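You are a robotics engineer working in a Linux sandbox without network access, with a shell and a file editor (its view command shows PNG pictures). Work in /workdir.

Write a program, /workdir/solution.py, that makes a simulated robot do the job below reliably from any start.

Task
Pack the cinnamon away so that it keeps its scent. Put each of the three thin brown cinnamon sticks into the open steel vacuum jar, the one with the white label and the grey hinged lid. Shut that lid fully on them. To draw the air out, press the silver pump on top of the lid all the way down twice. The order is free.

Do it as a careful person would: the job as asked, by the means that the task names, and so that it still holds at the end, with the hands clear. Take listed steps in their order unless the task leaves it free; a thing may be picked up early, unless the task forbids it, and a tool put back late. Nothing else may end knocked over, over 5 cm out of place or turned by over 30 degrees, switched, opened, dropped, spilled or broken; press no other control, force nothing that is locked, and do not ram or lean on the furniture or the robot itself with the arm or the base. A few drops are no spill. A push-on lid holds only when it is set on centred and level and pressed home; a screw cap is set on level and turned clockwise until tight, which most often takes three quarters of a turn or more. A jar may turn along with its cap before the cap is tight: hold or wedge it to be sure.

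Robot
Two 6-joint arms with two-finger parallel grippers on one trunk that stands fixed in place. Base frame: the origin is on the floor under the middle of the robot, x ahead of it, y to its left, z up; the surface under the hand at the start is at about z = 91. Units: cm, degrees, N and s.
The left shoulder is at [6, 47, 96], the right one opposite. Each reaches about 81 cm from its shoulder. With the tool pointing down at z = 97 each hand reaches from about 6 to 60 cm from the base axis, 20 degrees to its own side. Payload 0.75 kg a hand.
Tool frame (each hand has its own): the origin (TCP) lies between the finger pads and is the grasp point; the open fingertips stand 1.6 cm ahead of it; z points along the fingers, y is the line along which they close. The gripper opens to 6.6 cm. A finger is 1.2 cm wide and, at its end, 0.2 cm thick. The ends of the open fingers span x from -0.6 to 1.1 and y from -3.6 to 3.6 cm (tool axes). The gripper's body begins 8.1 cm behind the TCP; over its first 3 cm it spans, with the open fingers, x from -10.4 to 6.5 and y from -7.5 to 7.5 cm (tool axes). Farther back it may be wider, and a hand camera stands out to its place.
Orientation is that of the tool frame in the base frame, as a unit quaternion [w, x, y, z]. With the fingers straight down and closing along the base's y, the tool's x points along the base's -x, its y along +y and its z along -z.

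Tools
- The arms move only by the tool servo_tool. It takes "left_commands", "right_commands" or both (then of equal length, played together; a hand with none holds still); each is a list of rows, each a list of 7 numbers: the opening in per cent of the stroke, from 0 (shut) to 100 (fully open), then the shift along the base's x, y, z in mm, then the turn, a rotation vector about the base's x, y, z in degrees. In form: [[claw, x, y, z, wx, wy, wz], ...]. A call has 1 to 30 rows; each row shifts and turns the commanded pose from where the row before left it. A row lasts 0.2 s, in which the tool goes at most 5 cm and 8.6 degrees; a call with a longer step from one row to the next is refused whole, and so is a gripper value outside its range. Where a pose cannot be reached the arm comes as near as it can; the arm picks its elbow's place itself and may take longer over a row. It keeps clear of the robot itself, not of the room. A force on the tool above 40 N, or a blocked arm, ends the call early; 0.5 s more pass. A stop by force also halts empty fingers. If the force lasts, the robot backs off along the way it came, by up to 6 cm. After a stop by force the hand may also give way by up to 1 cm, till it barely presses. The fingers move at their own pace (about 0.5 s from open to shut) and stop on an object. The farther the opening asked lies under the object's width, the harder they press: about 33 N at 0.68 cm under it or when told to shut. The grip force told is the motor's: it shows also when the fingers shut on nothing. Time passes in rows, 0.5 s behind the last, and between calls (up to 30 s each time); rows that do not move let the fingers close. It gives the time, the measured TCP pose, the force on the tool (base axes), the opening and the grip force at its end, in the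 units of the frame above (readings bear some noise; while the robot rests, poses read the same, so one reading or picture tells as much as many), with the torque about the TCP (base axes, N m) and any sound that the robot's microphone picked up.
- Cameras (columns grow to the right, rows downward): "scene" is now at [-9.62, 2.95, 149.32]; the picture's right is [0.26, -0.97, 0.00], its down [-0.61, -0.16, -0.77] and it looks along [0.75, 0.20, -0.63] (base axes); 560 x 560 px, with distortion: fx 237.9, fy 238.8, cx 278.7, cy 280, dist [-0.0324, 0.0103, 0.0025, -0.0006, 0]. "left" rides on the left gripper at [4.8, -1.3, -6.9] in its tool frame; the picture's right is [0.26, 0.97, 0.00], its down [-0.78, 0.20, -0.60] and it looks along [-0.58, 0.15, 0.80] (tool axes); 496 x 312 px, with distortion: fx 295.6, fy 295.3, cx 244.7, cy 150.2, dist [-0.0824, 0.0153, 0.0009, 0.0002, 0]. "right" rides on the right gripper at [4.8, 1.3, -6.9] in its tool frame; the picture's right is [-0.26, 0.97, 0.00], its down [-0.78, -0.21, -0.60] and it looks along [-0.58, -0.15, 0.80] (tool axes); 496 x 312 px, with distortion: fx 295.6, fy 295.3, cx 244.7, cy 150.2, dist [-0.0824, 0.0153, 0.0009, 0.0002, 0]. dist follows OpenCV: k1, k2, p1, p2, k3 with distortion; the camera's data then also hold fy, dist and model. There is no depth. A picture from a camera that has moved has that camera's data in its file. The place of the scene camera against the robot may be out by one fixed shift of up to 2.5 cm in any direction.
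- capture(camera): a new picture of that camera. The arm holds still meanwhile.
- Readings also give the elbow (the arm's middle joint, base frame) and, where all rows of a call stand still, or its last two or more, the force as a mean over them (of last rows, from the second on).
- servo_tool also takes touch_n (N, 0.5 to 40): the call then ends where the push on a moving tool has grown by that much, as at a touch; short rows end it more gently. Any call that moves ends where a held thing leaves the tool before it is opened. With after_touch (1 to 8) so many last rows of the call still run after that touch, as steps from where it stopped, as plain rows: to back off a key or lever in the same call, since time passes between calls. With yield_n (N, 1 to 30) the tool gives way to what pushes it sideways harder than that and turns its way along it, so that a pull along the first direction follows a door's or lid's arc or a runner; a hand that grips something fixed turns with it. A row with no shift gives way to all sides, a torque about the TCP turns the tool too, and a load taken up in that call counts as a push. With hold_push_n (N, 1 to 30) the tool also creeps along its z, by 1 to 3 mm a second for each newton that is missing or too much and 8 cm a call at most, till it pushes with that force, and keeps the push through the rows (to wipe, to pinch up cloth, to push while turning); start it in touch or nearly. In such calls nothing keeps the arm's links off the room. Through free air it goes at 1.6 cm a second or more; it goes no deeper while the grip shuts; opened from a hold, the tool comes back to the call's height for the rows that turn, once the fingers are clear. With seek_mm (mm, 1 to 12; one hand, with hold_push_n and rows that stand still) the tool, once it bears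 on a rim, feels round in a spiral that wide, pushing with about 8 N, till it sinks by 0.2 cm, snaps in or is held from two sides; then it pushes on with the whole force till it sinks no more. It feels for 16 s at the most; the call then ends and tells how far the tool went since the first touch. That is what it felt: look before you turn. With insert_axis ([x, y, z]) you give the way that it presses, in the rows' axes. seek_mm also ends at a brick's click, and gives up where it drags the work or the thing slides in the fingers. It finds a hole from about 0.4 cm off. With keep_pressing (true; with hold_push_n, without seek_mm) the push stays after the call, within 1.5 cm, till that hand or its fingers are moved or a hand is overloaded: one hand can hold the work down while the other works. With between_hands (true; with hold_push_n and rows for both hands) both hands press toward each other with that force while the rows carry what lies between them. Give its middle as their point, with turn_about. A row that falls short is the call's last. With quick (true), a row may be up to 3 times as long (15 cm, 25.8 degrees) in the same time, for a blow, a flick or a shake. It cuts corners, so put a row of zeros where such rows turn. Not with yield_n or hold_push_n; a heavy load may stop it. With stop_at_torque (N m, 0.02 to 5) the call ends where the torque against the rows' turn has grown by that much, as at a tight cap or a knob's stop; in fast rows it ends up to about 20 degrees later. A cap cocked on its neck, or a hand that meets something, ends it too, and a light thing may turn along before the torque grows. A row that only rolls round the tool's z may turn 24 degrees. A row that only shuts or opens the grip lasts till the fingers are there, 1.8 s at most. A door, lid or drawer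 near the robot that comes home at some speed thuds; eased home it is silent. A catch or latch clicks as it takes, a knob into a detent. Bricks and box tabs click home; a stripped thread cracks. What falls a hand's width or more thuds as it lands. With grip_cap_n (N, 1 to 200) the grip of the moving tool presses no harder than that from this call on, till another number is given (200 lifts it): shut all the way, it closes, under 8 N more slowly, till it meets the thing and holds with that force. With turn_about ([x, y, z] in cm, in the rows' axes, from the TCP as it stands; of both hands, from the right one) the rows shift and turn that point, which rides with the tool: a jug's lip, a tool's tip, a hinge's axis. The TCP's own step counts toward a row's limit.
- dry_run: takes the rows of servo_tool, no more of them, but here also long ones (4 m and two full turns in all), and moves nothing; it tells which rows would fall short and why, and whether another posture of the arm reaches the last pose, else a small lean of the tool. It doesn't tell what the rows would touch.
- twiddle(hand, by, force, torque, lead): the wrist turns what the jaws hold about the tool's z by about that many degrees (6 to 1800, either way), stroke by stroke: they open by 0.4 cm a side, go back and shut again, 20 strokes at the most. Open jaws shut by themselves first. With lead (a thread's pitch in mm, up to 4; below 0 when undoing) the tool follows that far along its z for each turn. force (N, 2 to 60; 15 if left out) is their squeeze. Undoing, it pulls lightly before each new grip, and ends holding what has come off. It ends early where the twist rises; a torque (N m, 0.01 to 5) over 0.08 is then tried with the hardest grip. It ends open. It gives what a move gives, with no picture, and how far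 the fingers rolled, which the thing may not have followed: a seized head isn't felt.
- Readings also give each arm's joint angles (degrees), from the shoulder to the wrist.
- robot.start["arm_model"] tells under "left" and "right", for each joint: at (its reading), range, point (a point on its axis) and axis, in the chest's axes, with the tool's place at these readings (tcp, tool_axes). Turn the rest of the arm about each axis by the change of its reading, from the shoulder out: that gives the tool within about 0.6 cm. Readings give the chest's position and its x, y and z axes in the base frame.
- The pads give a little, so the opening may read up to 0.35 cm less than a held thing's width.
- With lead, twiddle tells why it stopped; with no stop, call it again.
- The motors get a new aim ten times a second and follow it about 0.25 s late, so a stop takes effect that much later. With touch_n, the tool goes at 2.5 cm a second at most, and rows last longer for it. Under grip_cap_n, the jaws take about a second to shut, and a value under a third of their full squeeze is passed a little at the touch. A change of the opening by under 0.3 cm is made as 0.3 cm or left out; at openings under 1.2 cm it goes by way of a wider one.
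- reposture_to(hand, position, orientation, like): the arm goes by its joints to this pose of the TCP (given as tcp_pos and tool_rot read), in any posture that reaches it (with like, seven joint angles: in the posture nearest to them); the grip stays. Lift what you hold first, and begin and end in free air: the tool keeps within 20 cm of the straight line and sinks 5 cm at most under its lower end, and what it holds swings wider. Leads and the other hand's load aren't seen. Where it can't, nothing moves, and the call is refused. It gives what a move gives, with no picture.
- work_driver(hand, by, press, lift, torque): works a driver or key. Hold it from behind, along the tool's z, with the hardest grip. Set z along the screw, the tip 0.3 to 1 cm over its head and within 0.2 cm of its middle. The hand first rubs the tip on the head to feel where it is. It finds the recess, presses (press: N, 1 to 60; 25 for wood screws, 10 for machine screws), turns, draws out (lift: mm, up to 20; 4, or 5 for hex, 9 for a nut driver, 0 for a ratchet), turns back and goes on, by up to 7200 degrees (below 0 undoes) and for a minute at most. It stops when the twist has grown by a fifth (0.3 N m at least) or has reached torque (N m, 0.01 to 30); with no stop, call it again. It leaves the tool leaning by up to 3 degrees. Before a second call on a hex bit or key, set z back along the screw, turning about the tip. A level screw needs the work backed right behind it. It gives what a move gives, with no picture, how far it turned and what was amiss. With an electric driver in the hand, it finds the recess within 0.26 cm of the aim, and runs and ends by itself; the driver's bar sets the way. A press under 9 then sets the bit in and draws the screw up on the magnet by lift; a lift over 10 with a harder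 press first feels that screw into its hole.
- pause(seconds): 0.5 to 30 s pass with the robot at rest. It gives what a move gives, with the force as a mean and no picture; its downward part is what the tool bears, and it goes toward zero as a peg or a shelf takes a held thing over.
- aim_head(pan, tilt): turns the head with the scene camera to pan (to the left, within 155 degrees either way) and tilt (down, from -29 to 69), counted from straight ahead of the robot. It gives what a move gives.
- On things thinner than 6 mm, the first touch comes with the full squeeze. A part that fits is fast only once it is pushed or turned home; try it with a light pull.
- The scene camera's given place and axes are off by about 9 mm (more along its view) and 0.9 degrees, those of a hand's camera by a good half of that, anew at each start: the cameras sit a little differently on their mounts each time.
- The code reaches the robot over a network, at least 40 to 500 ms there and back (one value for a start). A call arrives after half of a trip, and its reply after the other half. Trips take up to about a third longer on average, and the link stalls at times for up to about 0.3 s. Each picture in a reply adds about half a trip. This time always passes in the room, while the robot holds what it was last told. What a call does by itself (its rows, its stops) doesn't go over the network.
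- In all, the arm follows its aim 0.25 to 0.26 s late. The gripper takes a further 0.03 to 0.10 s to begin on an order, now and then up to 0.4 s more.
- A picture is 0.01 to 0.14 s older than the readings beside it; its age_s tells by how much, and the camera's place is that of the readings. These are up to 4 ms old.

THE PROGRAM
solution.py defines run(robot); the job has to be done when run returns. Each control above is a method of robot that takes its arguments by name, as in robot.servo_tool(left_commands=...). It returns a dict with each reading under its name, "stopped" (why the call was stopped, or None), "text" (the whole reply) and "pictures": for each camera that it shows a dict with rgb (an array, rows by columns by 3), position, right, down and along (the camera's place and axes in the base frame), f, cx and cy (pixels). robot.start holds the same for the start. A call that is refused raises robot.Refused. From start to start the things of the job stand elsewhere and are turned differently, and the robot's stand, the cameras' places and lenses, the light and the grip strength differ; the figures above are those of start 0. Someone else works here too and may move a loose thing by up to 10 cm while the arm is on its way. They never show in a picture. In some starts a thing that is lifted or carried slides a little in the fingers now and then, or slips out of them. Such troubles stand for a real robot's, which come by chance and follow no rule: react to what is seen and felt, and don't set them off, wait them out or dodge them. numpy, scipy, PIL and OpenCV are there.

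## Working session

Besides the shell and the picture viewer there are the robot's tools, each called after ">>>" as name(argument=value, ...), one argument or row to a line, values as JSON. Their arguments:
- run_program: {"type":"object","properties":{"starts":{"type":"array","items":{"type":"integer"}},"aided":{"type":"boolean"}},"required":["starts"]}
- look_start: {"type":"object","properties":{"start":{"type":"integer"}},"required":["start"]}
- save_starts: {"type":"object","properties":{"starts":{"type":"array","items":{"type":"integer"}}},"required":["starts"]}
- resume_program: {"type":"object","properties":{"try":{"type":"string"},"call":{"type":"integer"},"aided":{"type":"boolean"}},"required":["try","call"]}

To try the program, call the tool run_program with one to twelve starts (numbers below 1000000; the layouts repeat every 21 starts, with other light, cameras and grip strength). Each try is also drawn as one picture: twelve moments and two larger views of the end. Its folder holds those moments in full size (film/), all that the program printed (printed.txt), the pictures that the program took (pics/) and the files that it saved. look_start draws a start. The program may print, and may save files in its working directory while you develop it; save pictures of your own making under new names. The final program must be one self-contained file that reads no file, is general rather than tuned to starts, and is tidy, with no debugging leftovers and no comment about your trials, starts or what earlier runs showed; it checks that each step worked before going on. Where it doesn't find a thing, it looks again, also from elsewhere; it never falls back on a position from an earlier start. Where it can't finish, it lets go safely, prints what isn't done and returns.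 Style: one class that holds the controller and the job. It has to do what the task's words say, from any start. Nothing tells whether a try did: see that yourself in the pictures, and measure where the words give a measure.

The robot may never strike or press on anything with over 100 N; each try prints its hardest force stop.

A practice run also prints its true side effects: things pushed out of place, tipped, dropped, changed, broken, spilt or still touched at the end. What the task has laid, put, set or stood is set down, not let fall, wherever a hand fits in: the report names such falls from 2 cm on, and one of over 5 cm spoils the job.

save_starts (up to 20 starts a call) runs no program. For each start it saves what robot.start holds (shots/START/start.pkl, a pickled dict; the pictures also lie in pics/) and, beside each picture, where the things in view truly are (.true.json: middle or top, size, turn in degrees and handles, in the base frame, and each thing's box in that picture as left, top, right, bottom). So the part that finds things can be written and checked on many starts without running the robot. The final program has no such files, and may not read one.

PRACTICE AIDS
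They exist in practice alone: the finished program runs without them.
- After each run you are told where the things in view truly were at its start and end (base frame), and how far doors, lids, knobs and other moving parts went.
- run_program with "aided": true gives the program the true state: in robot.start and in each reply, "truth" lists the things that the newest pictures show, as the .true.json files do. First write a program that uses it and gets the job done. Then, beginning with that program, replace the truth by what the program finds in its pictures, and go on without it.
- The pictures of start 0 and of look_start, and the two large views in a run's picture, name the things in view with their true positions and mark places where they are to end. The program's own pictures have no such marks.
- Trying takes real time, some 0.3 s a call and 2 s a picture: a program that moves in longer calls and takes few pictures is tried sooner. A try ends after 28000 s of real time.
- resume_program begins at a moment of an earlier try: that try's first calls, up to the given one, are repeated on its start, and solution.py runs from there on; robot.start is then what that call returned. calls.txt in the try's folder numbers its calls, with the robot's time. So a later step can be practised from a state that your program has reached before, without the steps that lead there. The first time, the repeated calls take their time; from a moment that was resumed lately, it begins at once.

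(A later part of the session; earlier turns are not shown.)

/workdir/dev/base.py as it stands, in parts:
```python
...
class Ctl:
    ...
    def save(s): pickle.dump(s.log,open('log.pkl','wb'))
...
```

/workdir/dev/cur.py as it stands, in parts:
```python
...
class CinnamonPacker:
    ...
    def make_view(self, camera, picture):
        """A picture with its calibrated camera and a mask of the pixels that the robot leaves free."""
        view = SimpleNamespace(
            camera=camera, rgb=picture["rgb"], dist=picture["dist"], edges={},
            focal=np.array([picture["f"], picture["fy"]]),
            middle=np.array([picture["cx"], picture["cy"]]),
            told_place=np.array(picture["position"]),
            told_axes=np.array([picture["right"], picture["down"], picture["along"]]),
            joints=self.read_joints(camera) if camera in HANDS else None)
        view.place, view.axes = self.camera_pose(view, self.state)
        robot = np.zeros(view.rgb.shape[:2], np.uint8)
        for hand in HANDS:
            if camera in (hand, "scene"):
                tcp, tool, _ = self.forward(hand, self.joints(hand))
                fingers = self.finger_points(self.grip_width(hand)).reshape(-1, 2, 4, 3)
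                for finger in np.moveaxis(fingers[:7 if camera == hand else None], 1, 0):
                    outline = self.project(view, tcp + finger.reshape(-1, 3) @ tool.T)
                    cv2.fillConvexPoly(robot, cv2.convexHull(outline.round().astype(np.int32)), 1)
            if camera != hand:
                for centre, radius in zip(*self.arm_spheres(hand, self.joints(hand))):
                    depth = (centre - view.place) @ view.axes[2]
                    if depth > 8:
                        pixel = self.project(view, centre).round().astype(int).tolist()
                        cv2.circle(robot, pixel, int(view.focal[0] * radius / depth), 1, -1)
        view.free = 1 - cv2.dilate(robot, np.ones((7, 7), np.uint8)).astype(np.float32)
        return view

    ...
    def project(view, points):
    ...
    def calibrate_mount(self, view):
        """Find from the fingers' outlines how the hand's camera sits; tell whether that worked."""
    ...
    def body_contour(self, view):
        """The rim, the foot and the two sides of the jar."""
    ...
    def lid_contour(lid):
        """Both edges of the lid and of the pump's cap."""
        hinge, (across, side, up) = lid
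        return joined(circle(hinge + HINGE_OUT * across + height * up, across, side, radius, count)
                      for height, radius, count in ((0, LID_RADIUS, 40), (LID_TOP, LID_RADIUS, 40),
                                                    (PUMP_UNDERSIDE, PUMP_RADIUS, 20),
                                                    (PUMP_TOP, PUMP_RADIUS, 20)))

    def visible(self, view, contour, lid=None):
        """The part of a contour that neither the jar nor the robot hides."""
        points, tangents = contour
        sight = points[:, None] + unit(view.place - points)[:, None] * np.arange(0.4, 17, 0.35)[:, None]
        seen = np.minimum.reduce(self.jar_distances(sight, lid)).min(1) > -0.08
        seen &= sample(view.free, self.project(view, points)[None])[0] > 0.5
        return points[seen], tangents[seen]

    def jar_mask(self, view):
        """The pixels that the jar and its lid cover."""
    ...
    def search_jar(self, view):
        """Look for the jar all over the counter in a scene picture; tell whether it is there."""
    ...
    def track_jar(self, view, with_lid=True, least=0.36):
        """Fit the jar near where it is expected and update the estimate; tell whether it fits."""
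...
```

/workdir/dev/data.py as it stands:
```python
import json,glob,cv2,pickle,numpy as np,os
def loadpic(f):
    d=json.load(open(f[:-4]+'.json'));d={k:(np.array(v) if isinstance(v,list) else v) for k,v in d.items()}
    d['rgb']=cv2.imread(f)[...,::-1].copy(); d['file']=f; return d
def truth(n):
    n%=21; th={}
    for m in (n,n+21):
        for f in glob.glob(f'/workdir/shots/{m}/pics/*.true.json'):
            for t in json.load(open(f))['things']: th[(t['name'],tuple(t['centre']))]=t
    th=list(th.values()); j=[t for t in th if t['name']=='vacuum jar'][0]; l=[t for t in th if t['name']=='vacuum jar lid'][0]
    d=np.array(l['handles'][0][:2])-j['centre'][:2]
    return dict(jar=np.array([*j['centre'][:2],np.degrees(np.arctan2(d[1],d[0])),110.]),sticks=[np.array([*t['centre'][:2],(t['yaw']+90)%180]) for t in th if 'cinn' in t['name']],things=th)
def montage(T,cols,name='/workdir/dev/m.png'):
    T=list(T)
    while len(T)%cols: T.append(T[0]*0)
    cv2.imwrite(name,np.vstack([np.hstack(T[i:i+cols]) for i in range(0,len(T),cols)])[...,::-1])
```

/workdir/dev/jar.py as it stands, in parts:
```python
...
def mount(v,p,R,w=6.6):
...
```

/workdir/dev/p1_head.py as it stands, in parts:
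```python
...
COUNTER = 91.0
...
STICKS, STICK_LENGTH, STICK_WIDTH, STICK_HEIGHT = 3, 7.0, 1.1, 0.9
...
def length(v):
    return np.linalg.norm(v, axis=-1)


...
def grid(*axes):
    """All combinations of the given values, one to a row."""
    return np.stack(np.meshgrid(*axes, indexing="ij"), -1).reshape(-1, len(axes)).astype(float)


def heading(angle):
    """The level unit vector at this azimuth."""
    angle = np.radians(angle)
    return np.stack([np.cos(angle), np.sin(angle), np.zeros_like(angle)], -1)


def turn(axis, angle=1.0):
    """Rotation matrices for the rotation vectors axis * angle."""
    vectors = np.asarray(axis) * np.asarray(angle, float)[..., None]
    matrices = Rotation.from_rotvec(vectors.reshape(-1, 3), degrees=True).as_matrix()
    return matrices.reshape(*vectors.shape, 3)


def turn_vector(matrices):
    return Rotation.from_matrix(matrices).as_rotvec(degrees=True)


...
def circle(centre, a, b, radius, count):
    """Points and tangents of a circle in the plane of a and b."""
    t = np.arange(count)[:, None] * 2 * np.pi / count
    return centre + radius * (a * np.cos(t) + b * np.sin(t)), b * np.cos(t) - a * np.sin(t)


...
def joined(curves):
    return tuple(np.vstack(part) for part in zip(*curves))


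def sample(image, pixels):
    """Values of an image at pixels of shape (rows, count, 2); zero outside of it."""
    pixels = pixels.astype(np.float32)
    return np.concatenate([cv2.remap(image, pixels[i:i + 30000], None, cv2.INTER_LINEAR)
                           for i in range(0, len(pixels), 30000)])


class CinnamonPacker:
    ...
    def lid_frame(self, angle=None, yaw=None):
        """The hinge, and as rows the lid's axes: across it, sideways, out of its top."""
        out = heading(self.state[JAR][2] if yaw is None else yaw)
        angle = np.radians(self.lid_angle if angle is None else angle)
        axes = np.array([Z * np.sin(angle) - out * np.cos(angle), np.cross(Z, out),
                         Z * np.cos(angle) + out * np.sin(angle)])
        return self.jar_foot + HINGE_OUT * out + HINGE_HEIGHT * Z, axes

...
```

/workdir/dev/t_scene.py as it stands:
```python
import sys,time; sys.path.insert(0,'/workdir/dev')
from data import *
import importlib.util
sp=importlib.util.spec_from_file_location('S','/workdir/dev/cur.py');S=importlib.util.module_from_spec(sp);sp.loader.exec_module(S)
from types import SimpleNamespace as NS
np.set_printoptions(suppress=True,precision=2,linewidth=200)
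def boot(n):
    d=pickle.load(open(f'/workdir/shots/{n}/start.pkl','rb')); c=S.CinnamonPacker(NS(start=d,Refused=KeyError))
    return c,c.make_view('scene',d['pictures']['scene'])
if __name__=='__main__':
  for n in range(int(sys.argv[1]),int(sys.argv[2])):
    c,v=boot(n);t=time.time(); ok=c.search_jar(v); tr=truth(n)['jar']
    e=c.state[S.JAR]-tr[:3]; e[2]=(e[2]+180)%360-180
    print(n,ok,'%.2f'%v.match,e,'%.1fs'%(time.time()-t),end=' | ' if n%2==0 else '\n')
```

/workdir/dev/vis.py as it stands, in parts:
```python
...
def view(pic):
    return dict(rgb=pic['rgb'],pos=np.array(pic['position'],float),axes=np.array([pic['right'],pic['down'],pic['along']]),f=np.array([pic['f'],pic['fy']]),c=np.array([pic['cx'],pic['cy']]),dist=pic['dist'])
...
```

```bash
cd /workdir; cat > dev/t_over.py <<'E'
from t_scene import *
def overlay(c,v,im=None,col=(0,255,0),k=3):
    im=cv2.resize(v.rgb,None,fx=k,fy=k,interpolation=cv2.INTER_CUBIC) if im is None else im
    P,T=c.visible(v,S.joined([c.body_contour(v),c.lid_contour(c.lid_frame())]))
    if len(P):
        for p in c.project(v,P): cv2.circle(im,tuple(((p+.5)*k-.5).round().astype(int).tolist()),1,col,-1)
    return im
if __name__=='__main__':
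    T=[]
    for n in map(int,sys.argv[1].split(',')):
        c,v=boot(n);ok=c.search_jar(v); tr=truth(n)['jar']
        im=overlay(c,v); m=c.project(v,np.r_[tr[:2],104.])*3
        x,y=m.astype(int); im=im[y-200:y+200,x-200:x+200].copy(); cv2.putText(im,f'{n} {ok} {v.match:.2f}',(4,16),0,.6,(255,255,0),1); T.append(im); print(n,c.state[:6],c.state[S.JAR],tr)
    montage(T,3)
E
OMP_NUM_THREADS=1 timeout 300 python3 dev/t_over.py 6,9,20,26,28,30
```

```text
6 [-0.07  2.   -5.18 -0.63  0.66  0.5 ] [ 46.17 -10.41 270.04] [ 38.6   -6.   -86.39 110.  ]
9 [0. 0. 0. 0. 0. 0.] [40.  0.  0.] [ 40.9    0.6  153.43 110.  ]
20 [-0.59 -0.33 -4.47 -0.42  1.04  0.05] [ 42.91  -5.93 230.07] [  42.4    -8.8  -134.27  110.  ]
26 [-0.79  0.67 -4.4  -0.4   0.65 -0.03] [ 45.31  -3.48 289.51] [ 40.9    0.9  -91.53 110.  ]
28 [0. 0. 0. 0. 0. 0.] [40.  0.  0.] [ 40.3   -0.8   95.66 110.  ]
30 [-0.55 -0.34 -3.21  0.63  2.04 -0.19] [ 41.58   0.06 154.32] [ 40.9    0.6  153.43 110.  ]
```

View /workdir/dev/m.png

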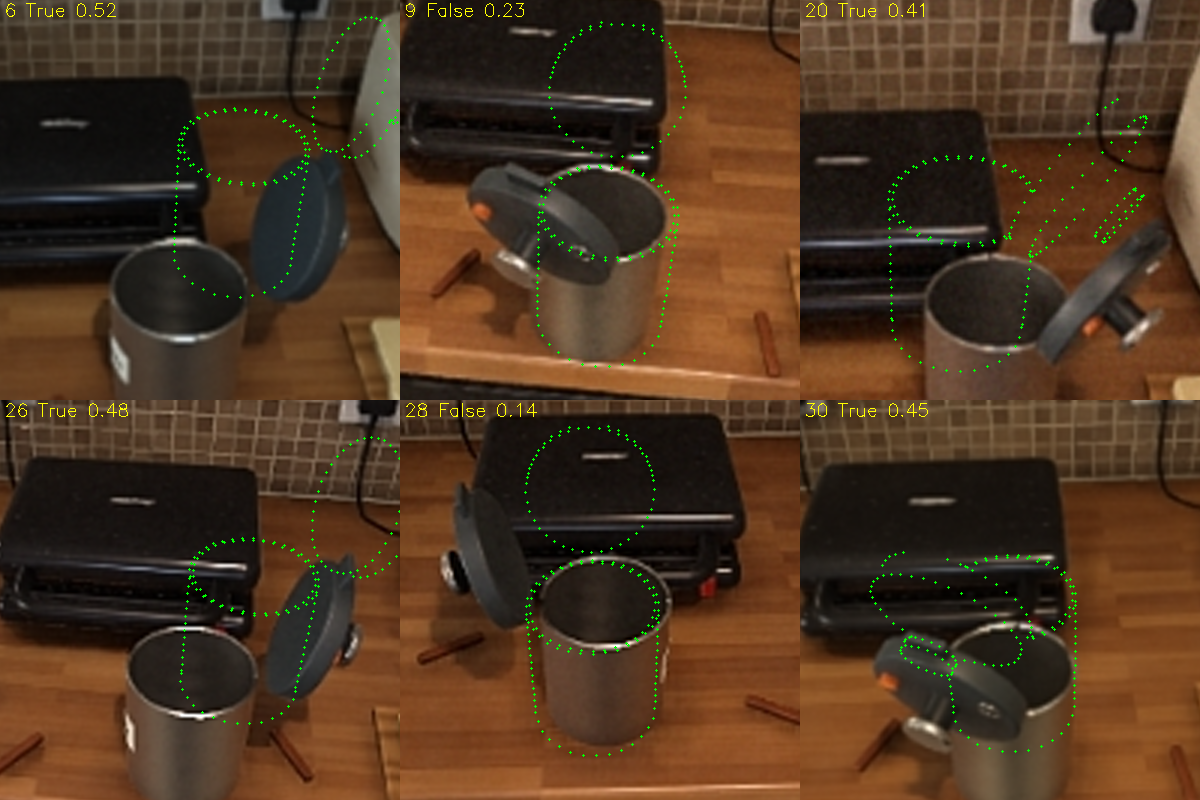

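```bash
cd /workdir; cat > /tmp/dbg.py <<'E'
import sys; sys.path.insert(0,'/workdir/dev')
from t_over import *
for n in (6,9,26,28,0):
    c,v=boot(n)
    ot=c.track_jar; of=c.fit_motion
    def fm(*a):
        m=of(*a); print('   motion',m,'sd',np.sqrt(np.diag(a[3]))); return m
    def tj(*a,**k):
        print(' before',c.state[:6],c.state[18:]); r=ot(*a,**k); print(' after',r,v.match,c.state[:6],c.state[18:]); return r
    c.track_jar=tj; c.fit_motion=fm
    print(n,truth(n)['jar']); c.search_jar(v)
E
OMP_NUM_THREADS=1 timeout 300 python3 /tmp/dbg.py
```

```text
6 [ 38.6   -6.   -86.39 110.  ]
 before [0. 0. 0. 0. 0. 0.] [36. -6.  0.]
   motion [ 2.15 -0.31 -2.8   0.78  0.77  4.06] sd [12.28 10.73 15.62  0.92  0.92 31.06]
 after True 0.6112376253377789 [-0.47  0.2   0.46 -0.25 -0.2   0.03] [39.23 -7.43  2.78]
 before [-0.47  0.2   0.46 -0.25 -0.2   0.03] [ 39.23  -7.43 272.  ]
   motion [-0.47  0.81 -2.23  0.43 -1.62 -0.94] sd [0.59 0.2  0.68 0.74 0.79 9.05]
 after True 0.518761596580352 [-0.07  2.   -5.18 -0.63  0.66  0.5 ] [ 46.17 -10.41 270.04]
9 [ 40.9    0.6  153.43 110.  ]
 before [0. 0. 0. 0. 0. 0.] [40.   1.5  0. ]
   motion [ 2.3  -0.14 -2.47  0.76  0.36  9.02] sd [ 4.57 13.85  8.38  0.92  0.92 31.06]
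 after True 0.41317600119510545 [-0.37 -0.43  0.36 -0.23 -0.09 -0.14] [41.86  3.78  5.76]
 before [-0.37 -0.43  0.36 -0.23 -0.09 -0.14] [ 41.86   3.78 192.  ]
   motion [-0.8   0.05  0.64  0.96 -0.16 -1.8 ] sd [0.82 0.24 0.79 0.81 0.8  7.97]
 after False 0.22594263626408273 [-0.37 -0.43  0.36 -0.23 -0.09 -0.14] [ 41.86   3.78 192.  ]
26 [ 40.9    0.9  -91.53 110.  ]
 before [0. 0. 0. 0. 0. 0.] [39.5  1.   0. ]
   motion [ 1.57 -0.11 -1.61  0.44 -0.13 -7.74] sd [14.04 12.16 17.57  0.92  0.92 31.06]
 after True 0.6069099048260053 [-0.26  0.18  0.28 -0.1   0.05  0.06] [41.73  0.17 -4.91]
 before [-0.26  0.18  0.28 -0.1   0.05  0.06] [ 41.73   0.17 296.  ]
   motion [-0.8   0.78 -1.12  0.47 -0.84 -6.55] sd [0.67 0.19 0.67 0.77 0.79 7.73]
 after True 0.4806666733182768 [-0.79  0.67 -4.4  -0.4   0.65 -0.03] [ 45.31  -3.48 289.51]
28 [ 40.3   -0.8   95.66 110.  ]
 before [0. 0. 0. 0. 0. 0.] [39.5 -0.5  0. ]
   motion [ 1.5  -0.07 -1.39  0.79  0.07 12.07] sd [15.5   5.26  2.51  0.92  0.92 31.06]
 after True 0.5873792450092509 [ 0.14 -0.14  0.72 -0.26 -0.22 -0.06] [37.8  -0.24 10.46]
 before [ 0.14 -0.14  0.72 -0.26 -0.22 -0.06] [ 37.8   -0.24 292.  ]
   motion [-0.44 -0.14  0.38  0.21 -0.55  2.33] sd [0.7  0.17 0.7  0.77 0.74 6.89]
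 after False 0.13815244358656092 [ 0.14 -0.14  0.72 -0.26 -0.22 -0.06] [ 37.8   -0.24 292.  ]
0 [ 37.1    4.5    2.56 110.  ]
 before [0. 0. 0. 0. 0. 0.] [36.5  4.5  0. ]
   motion [ 0.36  0.06 -0.41 -0.21 -0.53  4.99] sd [14.37  9.39 10.38  0.92  0.92 31.06]
 after True 0.639974194015565 [-0.14 -0.    0.1   0.07  0.13 -0.01] [37.23  4.27  1.17]
 before [-0.14 -0.    0.1   0.07  0.13 -0.01] [37.23  4.27  8.  ]
   motion [ 0.05  0.29 -0.99 -0.   -0.04 -3.62] sd [0.63 0.17 0.68 0.77 0.8  9.5 ]
 after True 0.6775789055071245 [-0.09  0.27  0.07  0.07 -0.04  0.08] [38.76  4.21  5.24]
```

```bash
cd /workdir; python3 - <<'E'
s=open('dev/p3_vision.py').read()
s=s.replace("""told_axes=np.array([picture["right"], picture["down"], picture["along"]]),""","""told_axes=turn(turn_vector([picture["right"], picture["down"], picture["along"]])),""")
open('dev/p3_vision.py','w').write(s)
E
cat dev/p1_head.py dev/p3_vision.py > dev/cur.py; OMP_NUM_THREADS=1 timeout 300 python3 dev/t_scene.py 0 40
```

```text
0 True 0.69 [-0.15  0.14  1.11] 1.1s | 1 True 0.60 [-0.34  1.04  1.23] 0.9s
2 True 0.65 [0.75 2.8  1.14] 0.9s | 3 True 0.67 [-2.3   0.41  1.15] 0.9s
4 True 0.67 [-0.05 -0.85  0.52] 0.9s | 5 True 0.58 [ 0.25  0.02 -0.05] 1.0s
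6 True 0.60 [-0.84 -0.56 -1.09] 1.2s | 7 True 0.52 [1.72 2.03 0.42] 0.8s
8 True 0.63 [-0.23 -0.74  1.58] 0.9s | 9 True 0.52 [0.19 0.88 0.54] 1.0s
10 True 0.62 [-0.5   1.21 -1.  ] 0.9s | 11 True 0.69 [0.23 0.2  0.12] 0.9s
12 True 0.68 [ 0.48  0.03 -1.39] 0.9s | 13 True 0.63 [ 0.42  1.55 -0.9 ] 0.9s
14 True 0.61 [-0.79  1.04  0.37] 0.9s | 15 True 0.52 [-0.42 -0.35  2.41] 0.9s
16 True 0.65 [ 0.19 -0.39  0.85] 0.9s | 17 True 0.63 [ 0.09 -0.93  2.51] 0.8s
18 True 0.63 [-1.02  0.81 -0.22] 0.9s | 19 True 0.63 [ 0.28  0.87 -0.1 ] 0.9s
20 True 0.51 [-1.5   0.76 -0.48] 1.1s | 21 True 0.64 [ 1.68 -0.45 -0.7 ] 1.2s
22 True 0.60 [ 0.96 -0.63 -0.52] 1.0s | 23 True 0.65 [-0.12 -0.16  0.09] 1.2s
24 True 0.65 [-0.49 -0.02  0.74] 1.1s | 25 True 0.67 [ 1.33 -0.01  1.88] 1.2s
26 True 0.58 [-0.19 -0.09 -0.41] 0.9s | 27 True 0.60 [ 0.12 -0.22 -0.13] 1.2s
28 True 0.57 [ 0.95 -0.25 -0.21] 1.1s | 29 True 0.64 [ 3.29 -0.77  2.76] 1.2s
30 True 0.51 [ 0.88 -0.01 -0.19] 1.0s | 31 True 0.64 [ 1.33  0.08 -0.8 ] 0.8s
32 True 0.68 [-0.15 -0.3  -0.54] 0.8s | 33 True 0.63 [ 0.41 -1.61 -1.58] 0.8s
34 True 0.61 [ 1.8  -0.78  0.82] 0.9s | 35 True 0.65 [-1.32 -0.92 -0.64] 1.2s
36 True 0.55 [0.31 0.34 1.92] 1.2s | 37 True 0.69 [-0.64  0.84 -0.39] 1.2s
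38 True 0.65 [1.05 1.3  0.77] 1.2s | 39 True 0.61 [-0.61  0.99 -0.07] 1.2s
```

```bash
cd /workdir; cat > dev/t_hand.py <<'E'
from t_over import *
run,n=sys.argv[1],int(sys.argv[2])
L=pickle.load(open(f'/workdir/runs/{run}_start{n}/log.pkl','rb'))
c,v=boot(n); print(c.search_jar(v),c.state[18:],truth(n)['jar'])
for h in S.HANDS:
    print(h,c.calibrate_mount(c.make_view(h,c.robot.start['pictures'][h])),c.mount[h])
T=[]
for i,l in enumerate(L):
    if len(sys.argv)>3 and str(i) not in sys.argv[3].split(','): continue
    c.reading=l['state']; v=c.make_view(l['cam'],l['pic']); v.match=-1
    im=overlay(c,v,col=(255,0,0),k=1); t=time.time()
    ok=c.track_jar(v); print(i,l['cam'],l['tag'],ok,'%.2f'%v.match,'%.1fs'%(time.time()-t),c.state[:6],c.state[6:12],c.state[12:18],c.state[18:])
    im=overlay(c,v,im,k=1); im[v.free<.5]//=2
    if l['cam']!='scene' and ok: T.append(im)
montage(T[:15],3)
print(np.sqrt(np.diag(c.covariance)))
E
OMP_NUM_THREADS=1 timeout 300 python3 dev/t_hand.py 008 7
```

```text
True [42.02  1.23 96.08] [ 40.3   -0.8   95.66 110.  ]
left True [0.27 0.14 0.69]
right True [-0.66 -0.71  0.29]
0 left home False -1.00 0.0s [-0.   -0.03 -0.18  0.13 -0.15 -0.03] [-0. -0. -0. -0. -0. -0.] [-0. -0. -0. -0. -0. -0.] [42.02  1.23 96.08]
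1 left jar True 0.52 0.3s [ 0.02 -0.63 -0.2   0.04 -0.15 -0.09] [-0.2  -0.16 -0.12 -3.34 -2.   -3.15] [0. 0. 0. 0. 0. 0.] [42.01  0.5  96.46]
2 left jar True 0.55 0.1s [ 0.02 -0.61 -0.2   0.04 -0.15 -0.08] [-0.06 -0.2  -0.16 -3.47 -2.01 -2.79] [-0. -0. -0. -0. -0. -0.] [42.01  0.53 96.51]
3 left jar True 0.66 0.1s [-0.02 -0.62 -0.23  0.   -0.15  0.05] [ 0.67 -0.25 -0.12 -4.75 -2.23 -0.94] [0. 0. 0. 0. 0. 0.] [41.95  0.6  97.14]
4 left jar True 0.52 0.1s [-0.   -0.58 -0.22  0.02 -0.15  0.02] [ 0.54 -0.23 -0.04 -4.6  -2.24 -1.56] [-0. -0. -0. -0. -0. -0.] [41.98  0.63 96.96]
5 left jar True 0.54 0.1s [-0.01 -0.6  -0.23  0.01 -0.15  0.03] [ 0.59 -0.28 -0.02 -4.64 -2.28 -1.42] [-0. -0. -0. -0. -0. -0.] [41.96  0.62 97.03]
6 left jar True 0.59 0.1s [ 0.06 -0.7  -0.24 -0.   -0.16  0.03] [ 0.76 -0.17  0.03 -5.   -2.44 -1.21] [-0. -0. -0. -0. -0. -0.] [42.04  0.5  97.12]
7 left jar True 0.56 0.1s [ 0.06 -0.73 -0.24 -0.01 -0.16  0.03] [ 0.78 -0.18  0.   -4.99 -2.47 -1.14] [-0. -0. -0. -0. -0. -0.] [42.04  0.47 97.15]
8 left half False -1.00 0.0s [ 0.06 -0.73 -0.24 -0.01 -0.16  0.03] [ 0.78 -0.18  0.   -4.99 -2.47 -1.14] [-0. -0. -0. -0. -0. -0.] [42.04  0.47 97.15]
9 left 15 False -1.00 0.0s [ 0.06 -0.73 -0.24 -0.01 -0.16  0.03] [ 0.78 -0.18  0.   -4.99 -2.47 -1.14] [-0. -0. -0. -0. -0. -0.] [42.04  0.47 97.15]
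10 right home False -1.00 0.0s [ 0.06 -0.73 -0.24 -0.01 -0.16  0.03] [ 0.78 -0.18  0.   -4.99 -2.47 -1.14] [-0. -0. -0. -0. -0. -0.] [42.04  0.47 97.15]
11 right jar True 0.63 0.4s [-1.01 -1.31 -0.12 -0.04  0.03 -0.44] [ 2.41 -0.15 -0.02 -5.   -2.48 -1.1 ] [-0.72  0.33  0.08  1.3  -0.39  0.58] [40.75 -0.56 95.59]
12 right jar True 0.65 0.1s [-1.07 -1.36 -0.11 -0.05  0.04 -0.47] [ 2.51 -0.13 -0.04 -5.01 -2.48 -1.07] [-0.58  0.37  0.07  1.26 -0.33  0.69] [40.67 -0.64 95.52]
13 right jar True 0.67 0.1s [-1.12 -1.41 -0.11 -0.05  0.05 -0.49] [ 2.62 -0.1  -0.06 -5.03 -2.49 -1.03] [-0.82  0.28 -0.04  1.76 -0.18  0.2 ] [40.61 -0.72 95.47]
14 right jar True 0.61 0.2s [-1.13 -1.44 -0.11 -0.06  0.05 -0.49] [ 2.66 -0.08 -0.09 -5.05 -2.5  -0.98] [-0.94  0.25 -0.08  1.83 -0.07  0.  ] [40.6  -0.75 95.48]
15 right jar True 0.65 0.1s [-1.12 -1.44 -0.11 -0.06  0.05 -0.49] [ 2.66 -0.07 -0.1  -5.06 -2.5  -0.96] [-0.95  0.26 -0.07  1.81 -0.1  -0.05] [40.61 -0.76 95.51]
16 right jar True 0.65 0.1s [-1.12 -1.45 -0.11 -0.06  0.05 -0.49] [ 2.67 -0.05 -0.11 -5.07 -2.5  -0.94] [-0.99  0.25 -0.05  1.81 -0.1  -0.12] [40.61 -0.77 95.53]
17 right jar True 0.62 0.2s [-1.14 -1.45 -0.11 -0.06  0.05 -0.5 ] [ 2.68 -0.07 -0.09 -5.06 -2.5  -0.97] [-0.9   0.27 -0.05  1.69 -0.04  0.  ] [40.59 -0.77 95.48]
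18 right half False -1.00 0.0s [-1.14 -1.45 -0.11 -0.06  0.05 -0.5 ] [ 2.68 -0.07 -0.09 -5.06 -2.5  -0.97] [-0.9   0.27 -0.05  1.69 -0.04  0.  ] [40.59 -0.77 95.48]
19 right 15 False -1.00 0.0s [-1.14 -1.45 -0.11 -0.06  0.05 -0.5 ] [ 2.68 -0.07 -0.09 -5.06 -2.5  -0.97] [-0.9   0.27 -0.05  1.69 -0.04  0.  ] [40.59 -0.77 95.48]
[0.68 0.79 0.71 0.53 0.62 0.73 0.3  0.34 0.4  0.31 0.28 0.51 0.29 0.36 0.41 0.3  0.33 0.44 0.21 0.2  0.3 ]
```

View /workdir/dev/m.png

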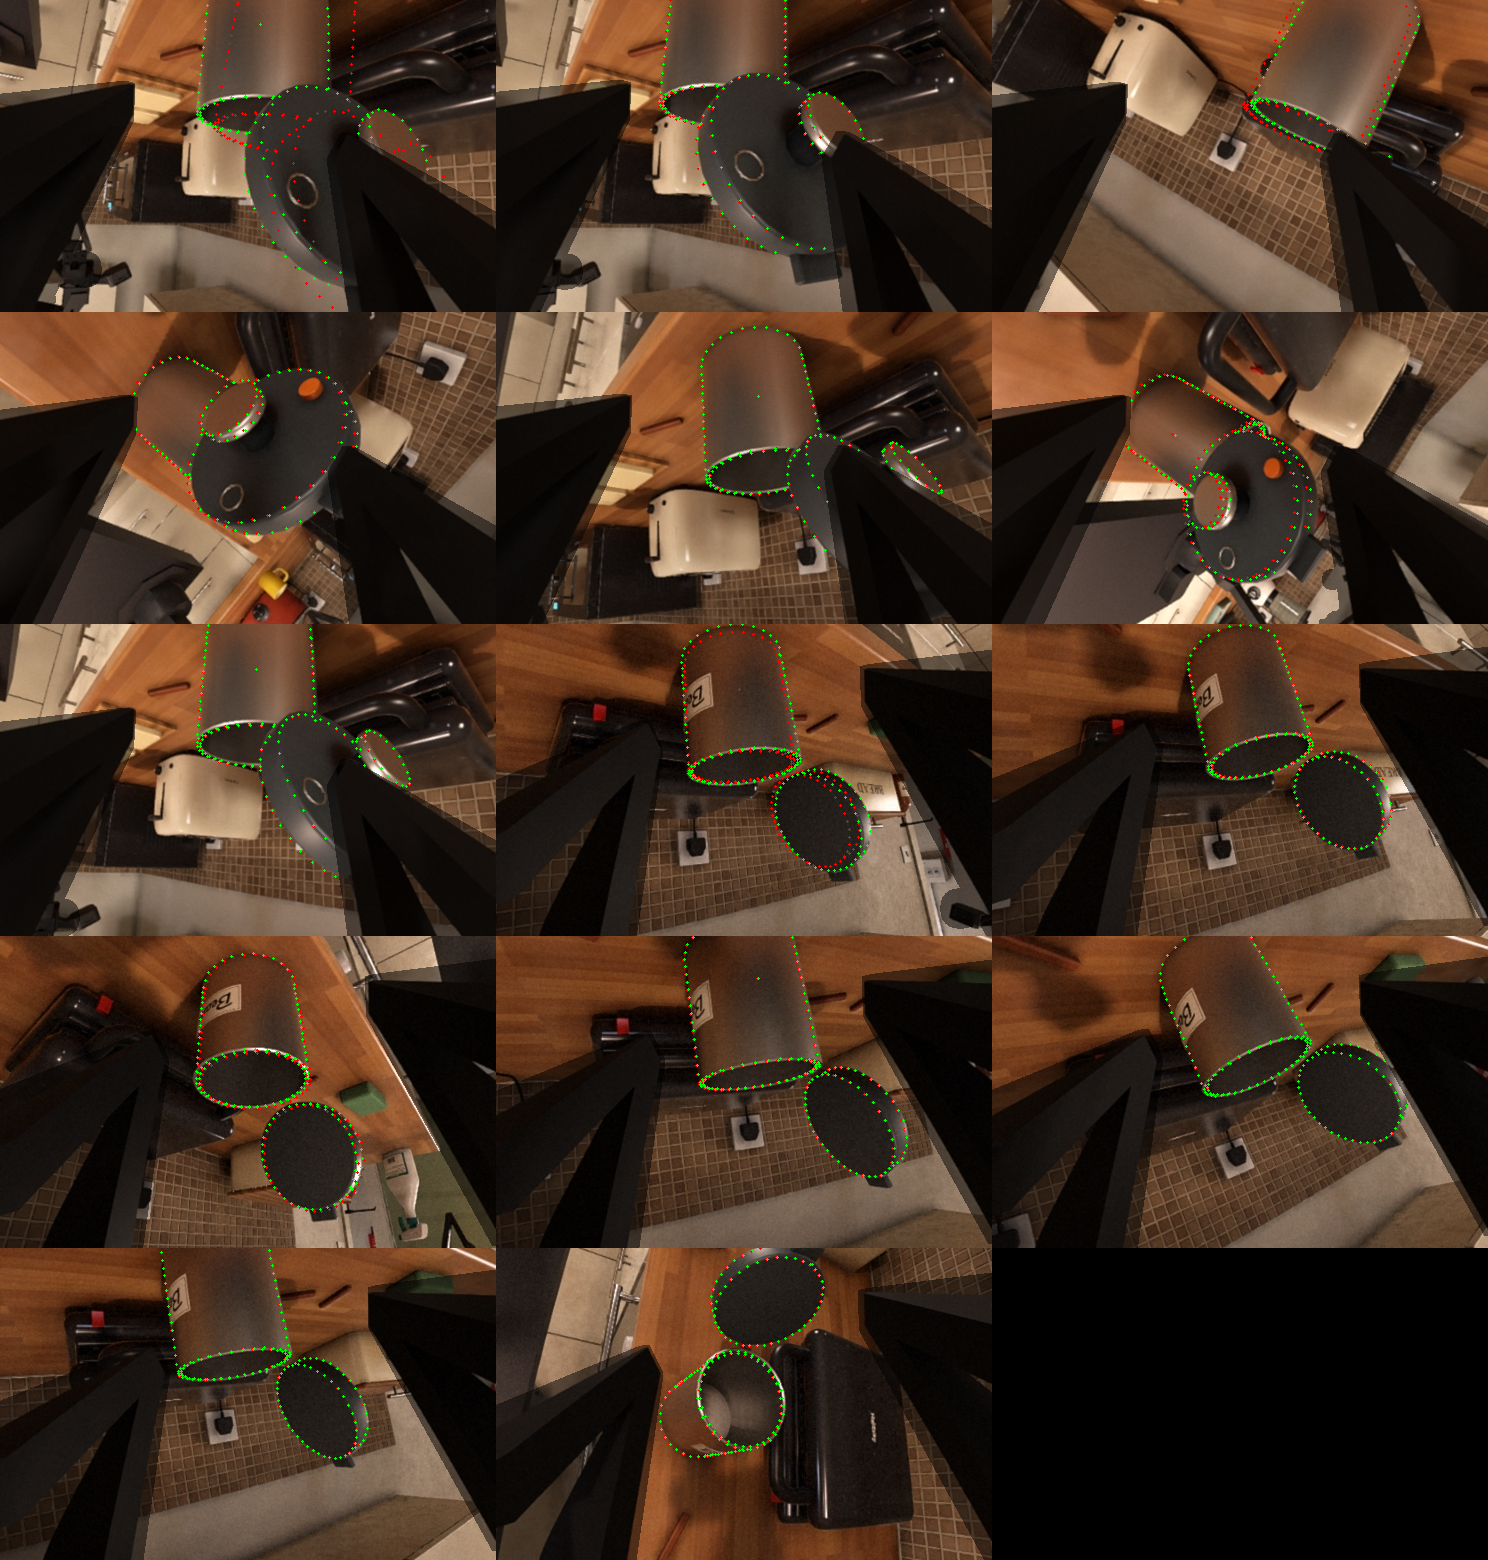

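```bash
cd /workdir; cat > dev/t_rect.py <<'E'
from t_over import *
def rect(c,v,lo,hi,res,z=91.5):
    xs,ys=np.arange(lo[0],hi[0],res),np.arange(lo[1],hi[1],res)
    P=S.grid(xs,ys,[z]).reshape(len(xs),len(ys),3); px=c.project(v,P)
    return S.sample(v.rgb,px),S.sample(v.free*(1-c.jar_mask(v)),px),P
if __name__=='__main__':
    T=[]
    for n in map(int,sys.argv[1].split(',')):
        c,v=boot(n);ok=c.search_jar(v); tr=truth(n)
        im,m,P=rect(c,v,(24,-45),(62,50),.2)
        L=np.log(im.astype(np.float32)+6); red=cv2.GaussianBlur(L[...,0]-L[...,1],(0,0),1); red-=np.median(red[50:120,100:400])
        rb=cv2.GaussianBlur(L[...,1]-L[...,2],(0,0),1); rb-=np.median(rb[50:120,100:400])
        f=lambda a:np.repeat(np.clip(128+a*400,0,255).astype(np.uint8)[...,None],3,2)
        im[m<.5]//=2
        T+= [im[::-1,::-1],f(red)[::-1,::-1],f(rb)[::-1,::-1]]
    montage(T,3)
E
OMP_NUM_THREADS=1 timeout 300 python3 dev/t_rect.py 0,3,7,8,12,15,20
```

```text
(no output)
```

View /workdir/dev/m.png

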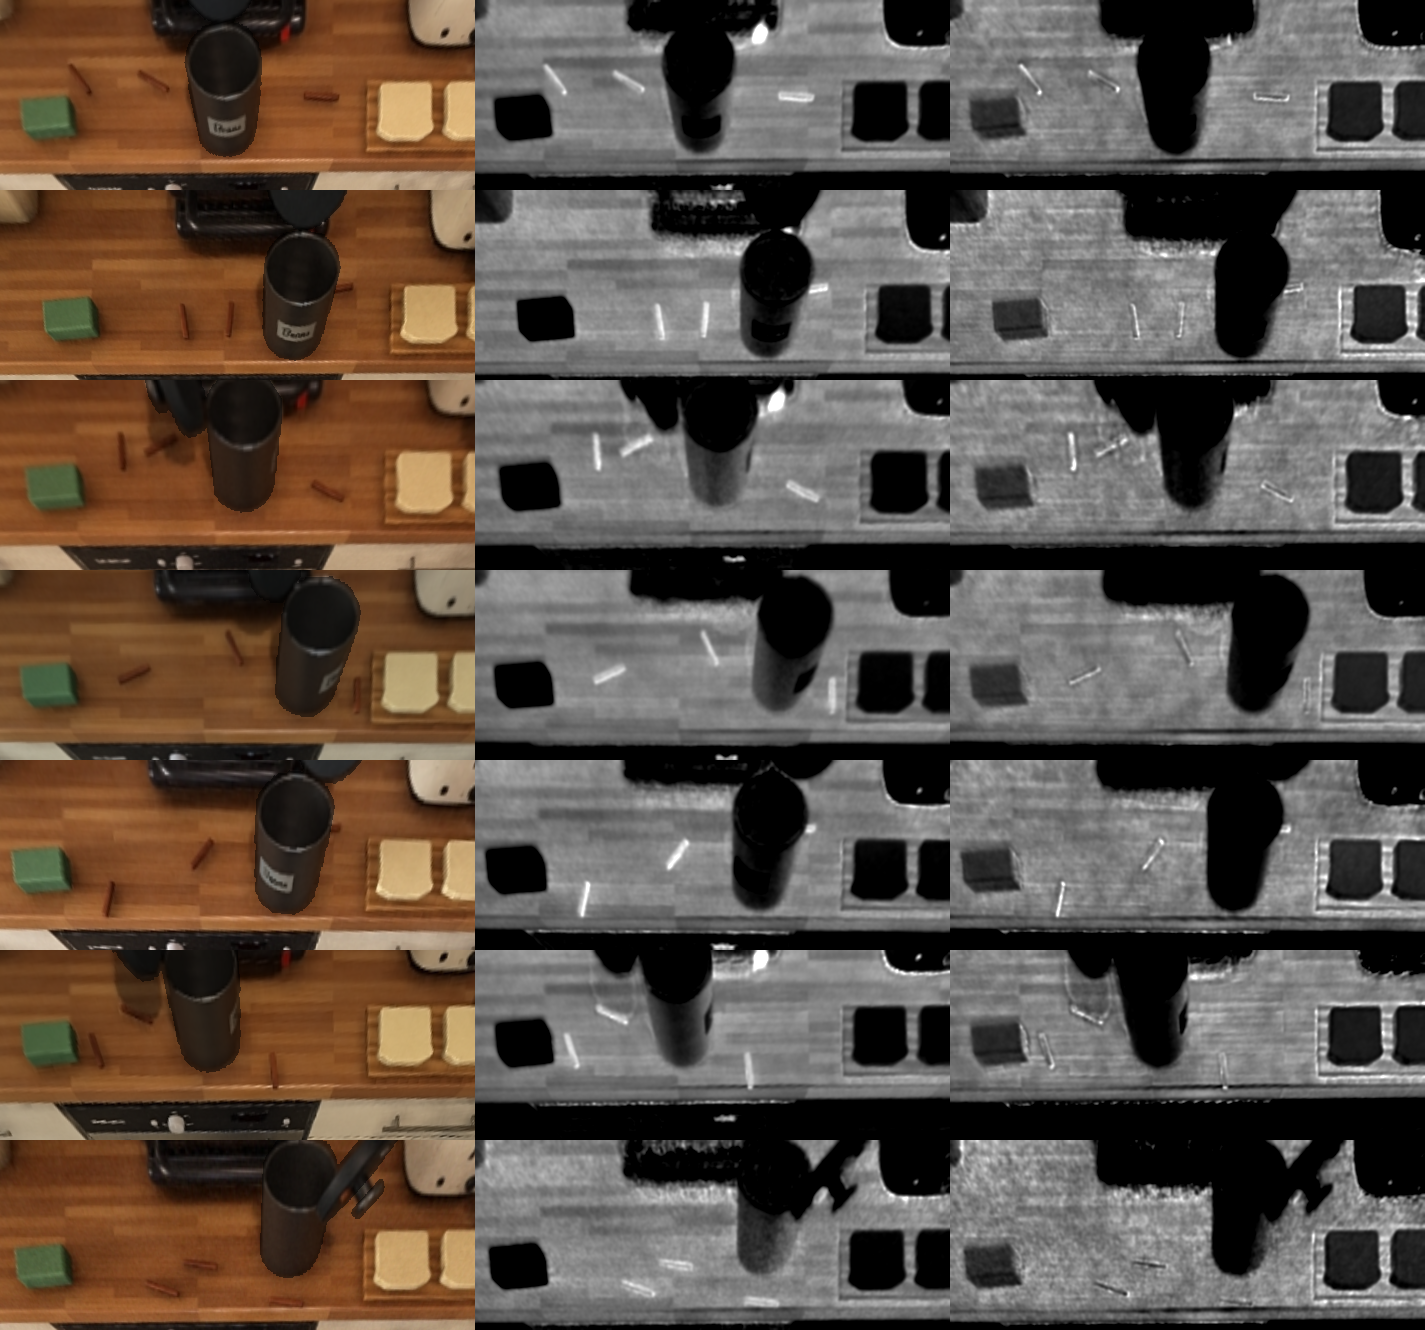

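```bash
cd /workdir; cat >> dev/p3_vision.py <<'E'

    # ------------------------------------------------------------------ seeing the counter

    def counter_colours(self, view):
        """Pictures of how much redder than the wood each pixel is, and of where the counter shows."""
        image = np.log(cv2.GaussianBlur(view.rgb.astype(np.float32), (0, 0), 0.7) + 6)
        redness = image[..., 0] - image[..., 1]
        shown = view.free * (1 - self.jar_mask(view))
        pixels = self.project(view, grid(np.arange(32, 52, 0.5), np.arange(-45, 45, 0.5), [COUNTER]))
        values = sample(redness * shown, pixels[None])
        wood = np.median(values[values > 0.25]) if (values > 0.25).any() else 0.5
        return redness - np.float32(wood), shown

    def stick_match(self, view, colours, poses):
        """How much each of these poses (x, y, direction) looks like a stick, up to 1."""
        lengthwise = np.linspace(-0.47, 0.47, 14) * STICK_LENGTH
        pattern = np.vstack([grid([-0.35, 0, 0.35, -1.35, 1.35], lengthwise),
                             grid([-0.3, 0.3], np.array([-0.6, 0.6]) * STICK_LENGTH)])
        points = (np.c_[poses[:, :2], np.full(len(poses), COUNTER + STICK_HEIGHT / 2)][:, None]
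                  + pattern[:, :1] * heading(poses[:, 2:] + 90) + pattern[:, 1:] * heading(poses[:, 2:]))
        pixels = self.project(view, points)
        redness, shown = (sample(image, pixels) for image in colours)
        wooden = (shown * (redness > -0.2))[:, 42:70].reshape(-1, 2, 14)
        flanks = (redness[:, 42:70].reshape(-1, 2, 14) * wooden).sum(2) / (wooden.sum(2) + 1)
        ground = np.maximum(flanks.max(1), -0.03)
        brown = shown * np.clip((redness - ground[:, None]) / 0.065 - 1, -1, 1)
        return brown[:, :42].mean(1) - 0.15 * np.maximum(brown[:, 70:], 0).mean(1)

    def find_sticks(self, view, least=0.45):
        """The poses of the sticks that a picture shows on the counter."""
        colours = self.counter_colours(view)
        cells = grid(np.arange(24, 62, 0.35), np.arange(-55, 55, 0.35), [COUNTER + STICK_HEIGHT / 2])
        pixels = self.project(view, cells).reshape(-1, 1, 2)
        redness = sample(colours[0] * colours[1], pixels)[:, 0]
        redness *= length(cells - view.place) < (120 if view.camera == "scene" else 50)
        reddest = np.argsort(-redness)[:1200]
        poses = grid(reddest, np.arange(0, 180, 10))
        poses = np.c_[cells[poses[:, 0].astype(int), :2], poses[:, 1]]
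        match = self.stick_match(view, colours, poses)
        sticks = []
        for _ in range(STICKS + 2):
            pose = poses[match.argmax()]
            for step in (0.2, 0.07):
                steps = np.arange(-4, 5) * step
                trials = pose + grid(steps, steps, 12 * steps)
                scores = self.stick_match(view, colours, trials)
                pose = trials[scores > scores.max() - 0.02].mean(0)
            offset = np.c_[poses[:, :2] - pose[:2], np.zeros(len(poses))] @ turn(Z, pose[2])
            match[(np.abs(offset[:, 0]) < 5.0) & (np.abs(offset[:, 1]) < 1.4)] = -1
            if scores.max() > least:
                sticks.append(np.r_[pose, scores.max()])
        return sticks
E
cat dev/p1_head.py dev/p3_vision.py > dev/cur.py
cat > dev/t_stick.py <<'E'
from t_over import *
def cmp(found,tr,shift=0):
    out=[];used=set()
    for s in tr['sticks']:
        d=[np.linalg.norm(f[:2]-s[:2]-shift) for f in found]
        if d and min(d)<3.5:
            i=int(np.argmin(d));f=found[i];used.add(i); out.append('%.2f(%.1f,%+.0f)'%(f[3],d[i],(f[2]-s[2]+90)%180-90))
        else: out.append('MISS')
    return ' '.join(out)+'  false: '+' '.join('%.2f@%.0f,%.0f'%(f[3],f[0],f[1]) for i,f in enumerate(found) if i not in used)
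if __name__=='__main__':
  for n in range(int(sys.argv[1]),int(sys.argv[2])):
    c,v=boot(n);ok=c.search_jar(v); tr=truth(n);t=time.time()
    f=c.find_sticks(v,-0.1); print(n,cmp(f,tr,c.state[18:20]-tr['jar'][:2]),'%.1fs'%(time.time()-t))
E
OMP_NUM_THREADS=1 timeout 500 python3 dev/t_stick.py 0 40
```

```text
0 0.91(0.6,-1) 0.88(1.0,-0) 0.90(0.2,+0)  false: 0.60@31,-36 0.51@31,-45 0.6s
1 0.78(0.4,-0) 0.95(0.1,+0) 0.97(0.4,-1)  false: 0.58@54,-6 0.44@31,-44 0.4s
2 1.00(0.2,+2) 0.88(0.5,-1) 1.00(0.4,-1)  false: 0.68@32,-37 0.58@32,-42 0.6s
3 0.94(0.5,+1) 0.94(0.6,+1) 0.48(0.8,+5)  false: 0.70@29,-49 0.65@29,-41 0.4s
4 0.63(0.7,+3) 0.98(0.8,+0) 0.85(0.1,-1)  false: 0.66@31,-38 0.69@30,-43 0.6s
5 0.97(0.3,+2) 0.85(0.4,-0) 0.98(0.1,+1)  false: 0.72@36,-36 0.69@36,-31 0.4s
6 0.93(0.2,+1) 0.72(0.1,+1) 0.91(0.1,-3)  false: 0.49@30,-36 0.40@30,-45 0.6s
7 0.98(0.7,+2) 0.98(0.5,+2) 0.98(0.3,+1)  false: 0.60@33,-44 0.56@33,-52 0.4s
8 0.88(0.2,+0) 0.85(0.2,-1) 0.90(0.1,+1)  false: 0.48@31,-46 0.37@31,-42 0.6s
9 0.93(0.2,+2) 0.95(0.2,+1) 0.99(0.4,-0)  false: 0.60@36,-28 0.43@36,-38 0.4s
10 0.93(0.8,+2) 0.83(0.4,+2) 0.81(0.5,-1)  false: 0.52@31,-32 0.39@30,-21 0.6s
11 0.95(0.6,-1) 0.95(0.4,-0) 0.98(0.1,+0)  false: 0.62@31,-35 0.64@31,-31 0.4s
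12 0.95(0.1,+2) 0.97(0.3,+1) MISS  false: 0.62@31,-40 0.49@31,-32 0.44@31,-27 0.6s
13 1.00(0.5,-2) 0.82(0.4,-3) 0.95(0.3,-2)  false: 0.60@30,-54 0.52@53,-16 0.4s
14 0.86(0.3,-2) 0.94(0.3,+3) 0.92(0.0,+0)  false: 0.54@30,-35 0.46@52,14 0.5s
15 0.93(0.6,+3) 0.93(0.6,+0) 0.92(0.3,+0)  false: 0.53@36,-28 0.52@36,-43 0.4s
16 1.00(0.5,-0) 0.99(0.7,+2) 0.93(0.2,-1)  false: 0.39@55,-2 0.27@52,18 0.6s
17 0.87(0.5,+3) 0.95(0.5,+1) 0.80(0.2,+2)  false: 0.76@32,-49 0.74@32,-44 0.4s
18 0.90(0.3,+1) 0.91(0.3,+2) 0.90(0.1,-2)  false: 0.46@30,-43 0.37@54,-17 0.6s
19 1.00(0.6,+0) 1.00(0.3,+1) 1.00(0.1,-0)  false: 0.75@57,18 0.69@58,10 0.5s
20 0.52(0.8,-2) 0.47(0.7,-2) 0.93(0.3,+5)  false: 0.68@29,-37 0.55@29,-28 0.6s
21 1.00(0.3,-4) 0.91(0.5,+0) MISS  false: 0.62@32,-48 0.46@32,-38 0.57@32,-44 0.4s
22 0.89(0.1,-2) 0.90(0.4,-1) 0.93(0.0,-1)  false: 0.54@31,-39 0.52@55,-7 0.5s
23 0.98(0.2,+1) 0.92(0.4,-2) 1.00(0.3,-2)  false: 0.60@31,-35 0.56@31,-47 0.4s
24 0.91(0.4,+1) 0.92(0.5,+3) MISS  false: 0.74@51,8 0.46@52,-2 0.39@30,-49 0.4s
25 0.61(0.5,-1) 0.92(0.8,+3) 0.83(0.4,+1)  false: 0.56@55,-7 0.51@33,-38 0.3s
26 1.00(0.1,+0) 0.91(0.3,+1) 1.00(0.1,-1)  false: 0.73@36,-28 0.60@36,-40 0.5s
27 0.98(0.4,+2) 0.84(1.2,+1) 0.99(0.2,+0)  false: 0.84@52,4 0.73@32,-38 0.3s
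28 1.00(0.6,-0) 1.00(0.5,-1) 0.94(0.2,-1)  false: 0.89@31,-50 0.75@32,-41 0.4s
29 0.97(0.3,+1) 0.81(0.7,+0) 0.93(0.5,+2)  false: 0.70@35,-41 0.64@35,-47 0.4s
30 0.92(0.1,+2) 0.89(0.3,-2) 0.96(0.2,-0)  false: 0.79@37,-30 0.73@37,-35 0.5s
31 0.96(0.7,+4) 0.84(0.4,+0) 0.69(0.1,-2)  false: 0.72@33,-28 0.53@32,-22 0.5s
32 0.96(0.5,-1) 0.95(0.4,-1) 0.99(0.3,-0)  false: 0.60@30,-34 0.59@30,-28 0.5s
33 0.97(0.4,+0) 0.99(0.8,+1) MISS  false: 0.73@31,-46 0.71@53,10 0.68@31,-37 0.3s
34 0.94(0.5,+1) 0.84(0.3,-1) 0.98(0.7,-1)  false: 0.80@33,-49 0.64@56,-27 0.3s
35 0.75(0.4,-0) 0.95(0.5,+1) 0.99(0.0,+0)  false: 0.58@30,-33 0.50@30,-46 0.3s
36 0.90(0.1,+3) 0.70(0.1,+2) 0.91(0.3,+2)  false: 0.78@36,-28 0.70@36,-41 0.4s
37 0.99(0.5,+0) 0.93(0.5,+0) 0.93(0.4,+1)  false: 0.52@29,-34 0.52@29,-29 0.3s
38 0.94(0.3,+2) 0.95(0.5,+2) 0.89(0.2,-1)  false: 0.65@32,-49 0.64@32,-53 0.4s
39 0.97(0.4,+2) 0.93(0.4,+2) 0.94(0.4,+0)  false: 0.62@53,-15 0.60@31,-46 0.4s
```

```bash
cd /workdir; cat > dev/t_feat.py <<'E'
from t_stick import *
rows=[]
for n in range(40):
    c,v=boot(n);ok=c.search_jar(v); tr=truth(n)
    f=c.find_sticks(v,-0.1); sh=c.state[18:20]-tr['jar'][:2]
    L=np.log(cv2.GaussianBlur(v.rgb.astype(np.float32),(0,0),.7)+6)
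    px=c.project(v,S.grid(np.arange(32,52,.5),np.arange(-45,45,.5),[91])); W=S.sample(L,px[None])[0]; W=W[W[:,0]-W[:,1]>.25]
    F=lambda L:np.stack([L[...,0]-L[...,1],L[...,1],L[...,1]-L[...,2]],-1)
    W=np.median(F(W),0)
    for p in f:
        t=min(np.linalg.norm(p[:2]-s[:2]-sh) for s in tr['sticks'])<2
        def m(a,b):
            g=S.grid(a,b); P=np.r_[p[:2],91.45]+g[:,:1]*S.heading(p[2]+90)+g[:,1:]*S.heading(p[2]); return F(S.sample(L,c.project(v,P)[None])[0]).mean(0)-W
        l=np.linspace(-3,3,14)
        rows.append(np.r_[t,n,p[3],m([-.3,0,.3],l),m([-1.5],l),m([1.5],l),m([-.2,.2],[4.5,5.2]),m([-.2,.2],[-4.5,-5.2]),W])
R=np.array(rows); np.save('/tmp/feat.npy',R)
import matplotlib; matplotlib.use('Agg'); import matplotlib.pyplot as plt
t=R[:,0]>0; I,A,B,E1,E2,W=[R[:,3+3*i:6+3*i] for i in range(6)]
fig,ax=plt.subplots(2,3,figsize=(15,9)); ax=ax.ravel()
def sc(k,x,y,n): ax[k].plot(x[t],y[t],'g.');ax[k].plot(x[~t],y[~t],'rx');ax[k].set_title(n)
sc(0,I[:,0],I[:,1],'inner red vs bright'); sc(1,I[:,0]-np.maximum(A[:,0],B[:,0]),I[:,1]-np.minimum(A[:,1],B[:,1]),'contrast')
sc(2,I[:,0]-np.maximum(E1[:,0],E2[:,0]),I[:,1]-np.minimum(E1[:,1],E2[:,1]),'ends'); sc(3,I[:,0],I[:,2],'red vs g-b'); sc(4,W[:,0],W[:,1],'wood'); sc(5,np.minimum(A[:,0],B[:,0]),np.minimum(A[:,1],B[:,1]),'flanks')
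plt.savefig('/workdir/dev/m.png',dpi=80)
E
OMP_NUM_THREADS=1 timeout 500 python3 dev/t_feat.py
```

```text
Traceback (most recent call last):
  File "/workdir/dev/t_feat.py", line 17, in <module>
    import matplotlib; matplotlib.use('Agg'); import matplotlib.pyplot as plt
    ^^^^^^^^^^^^^^^^^
ModuleNotFoundError: No module named 'matplotlib'
```

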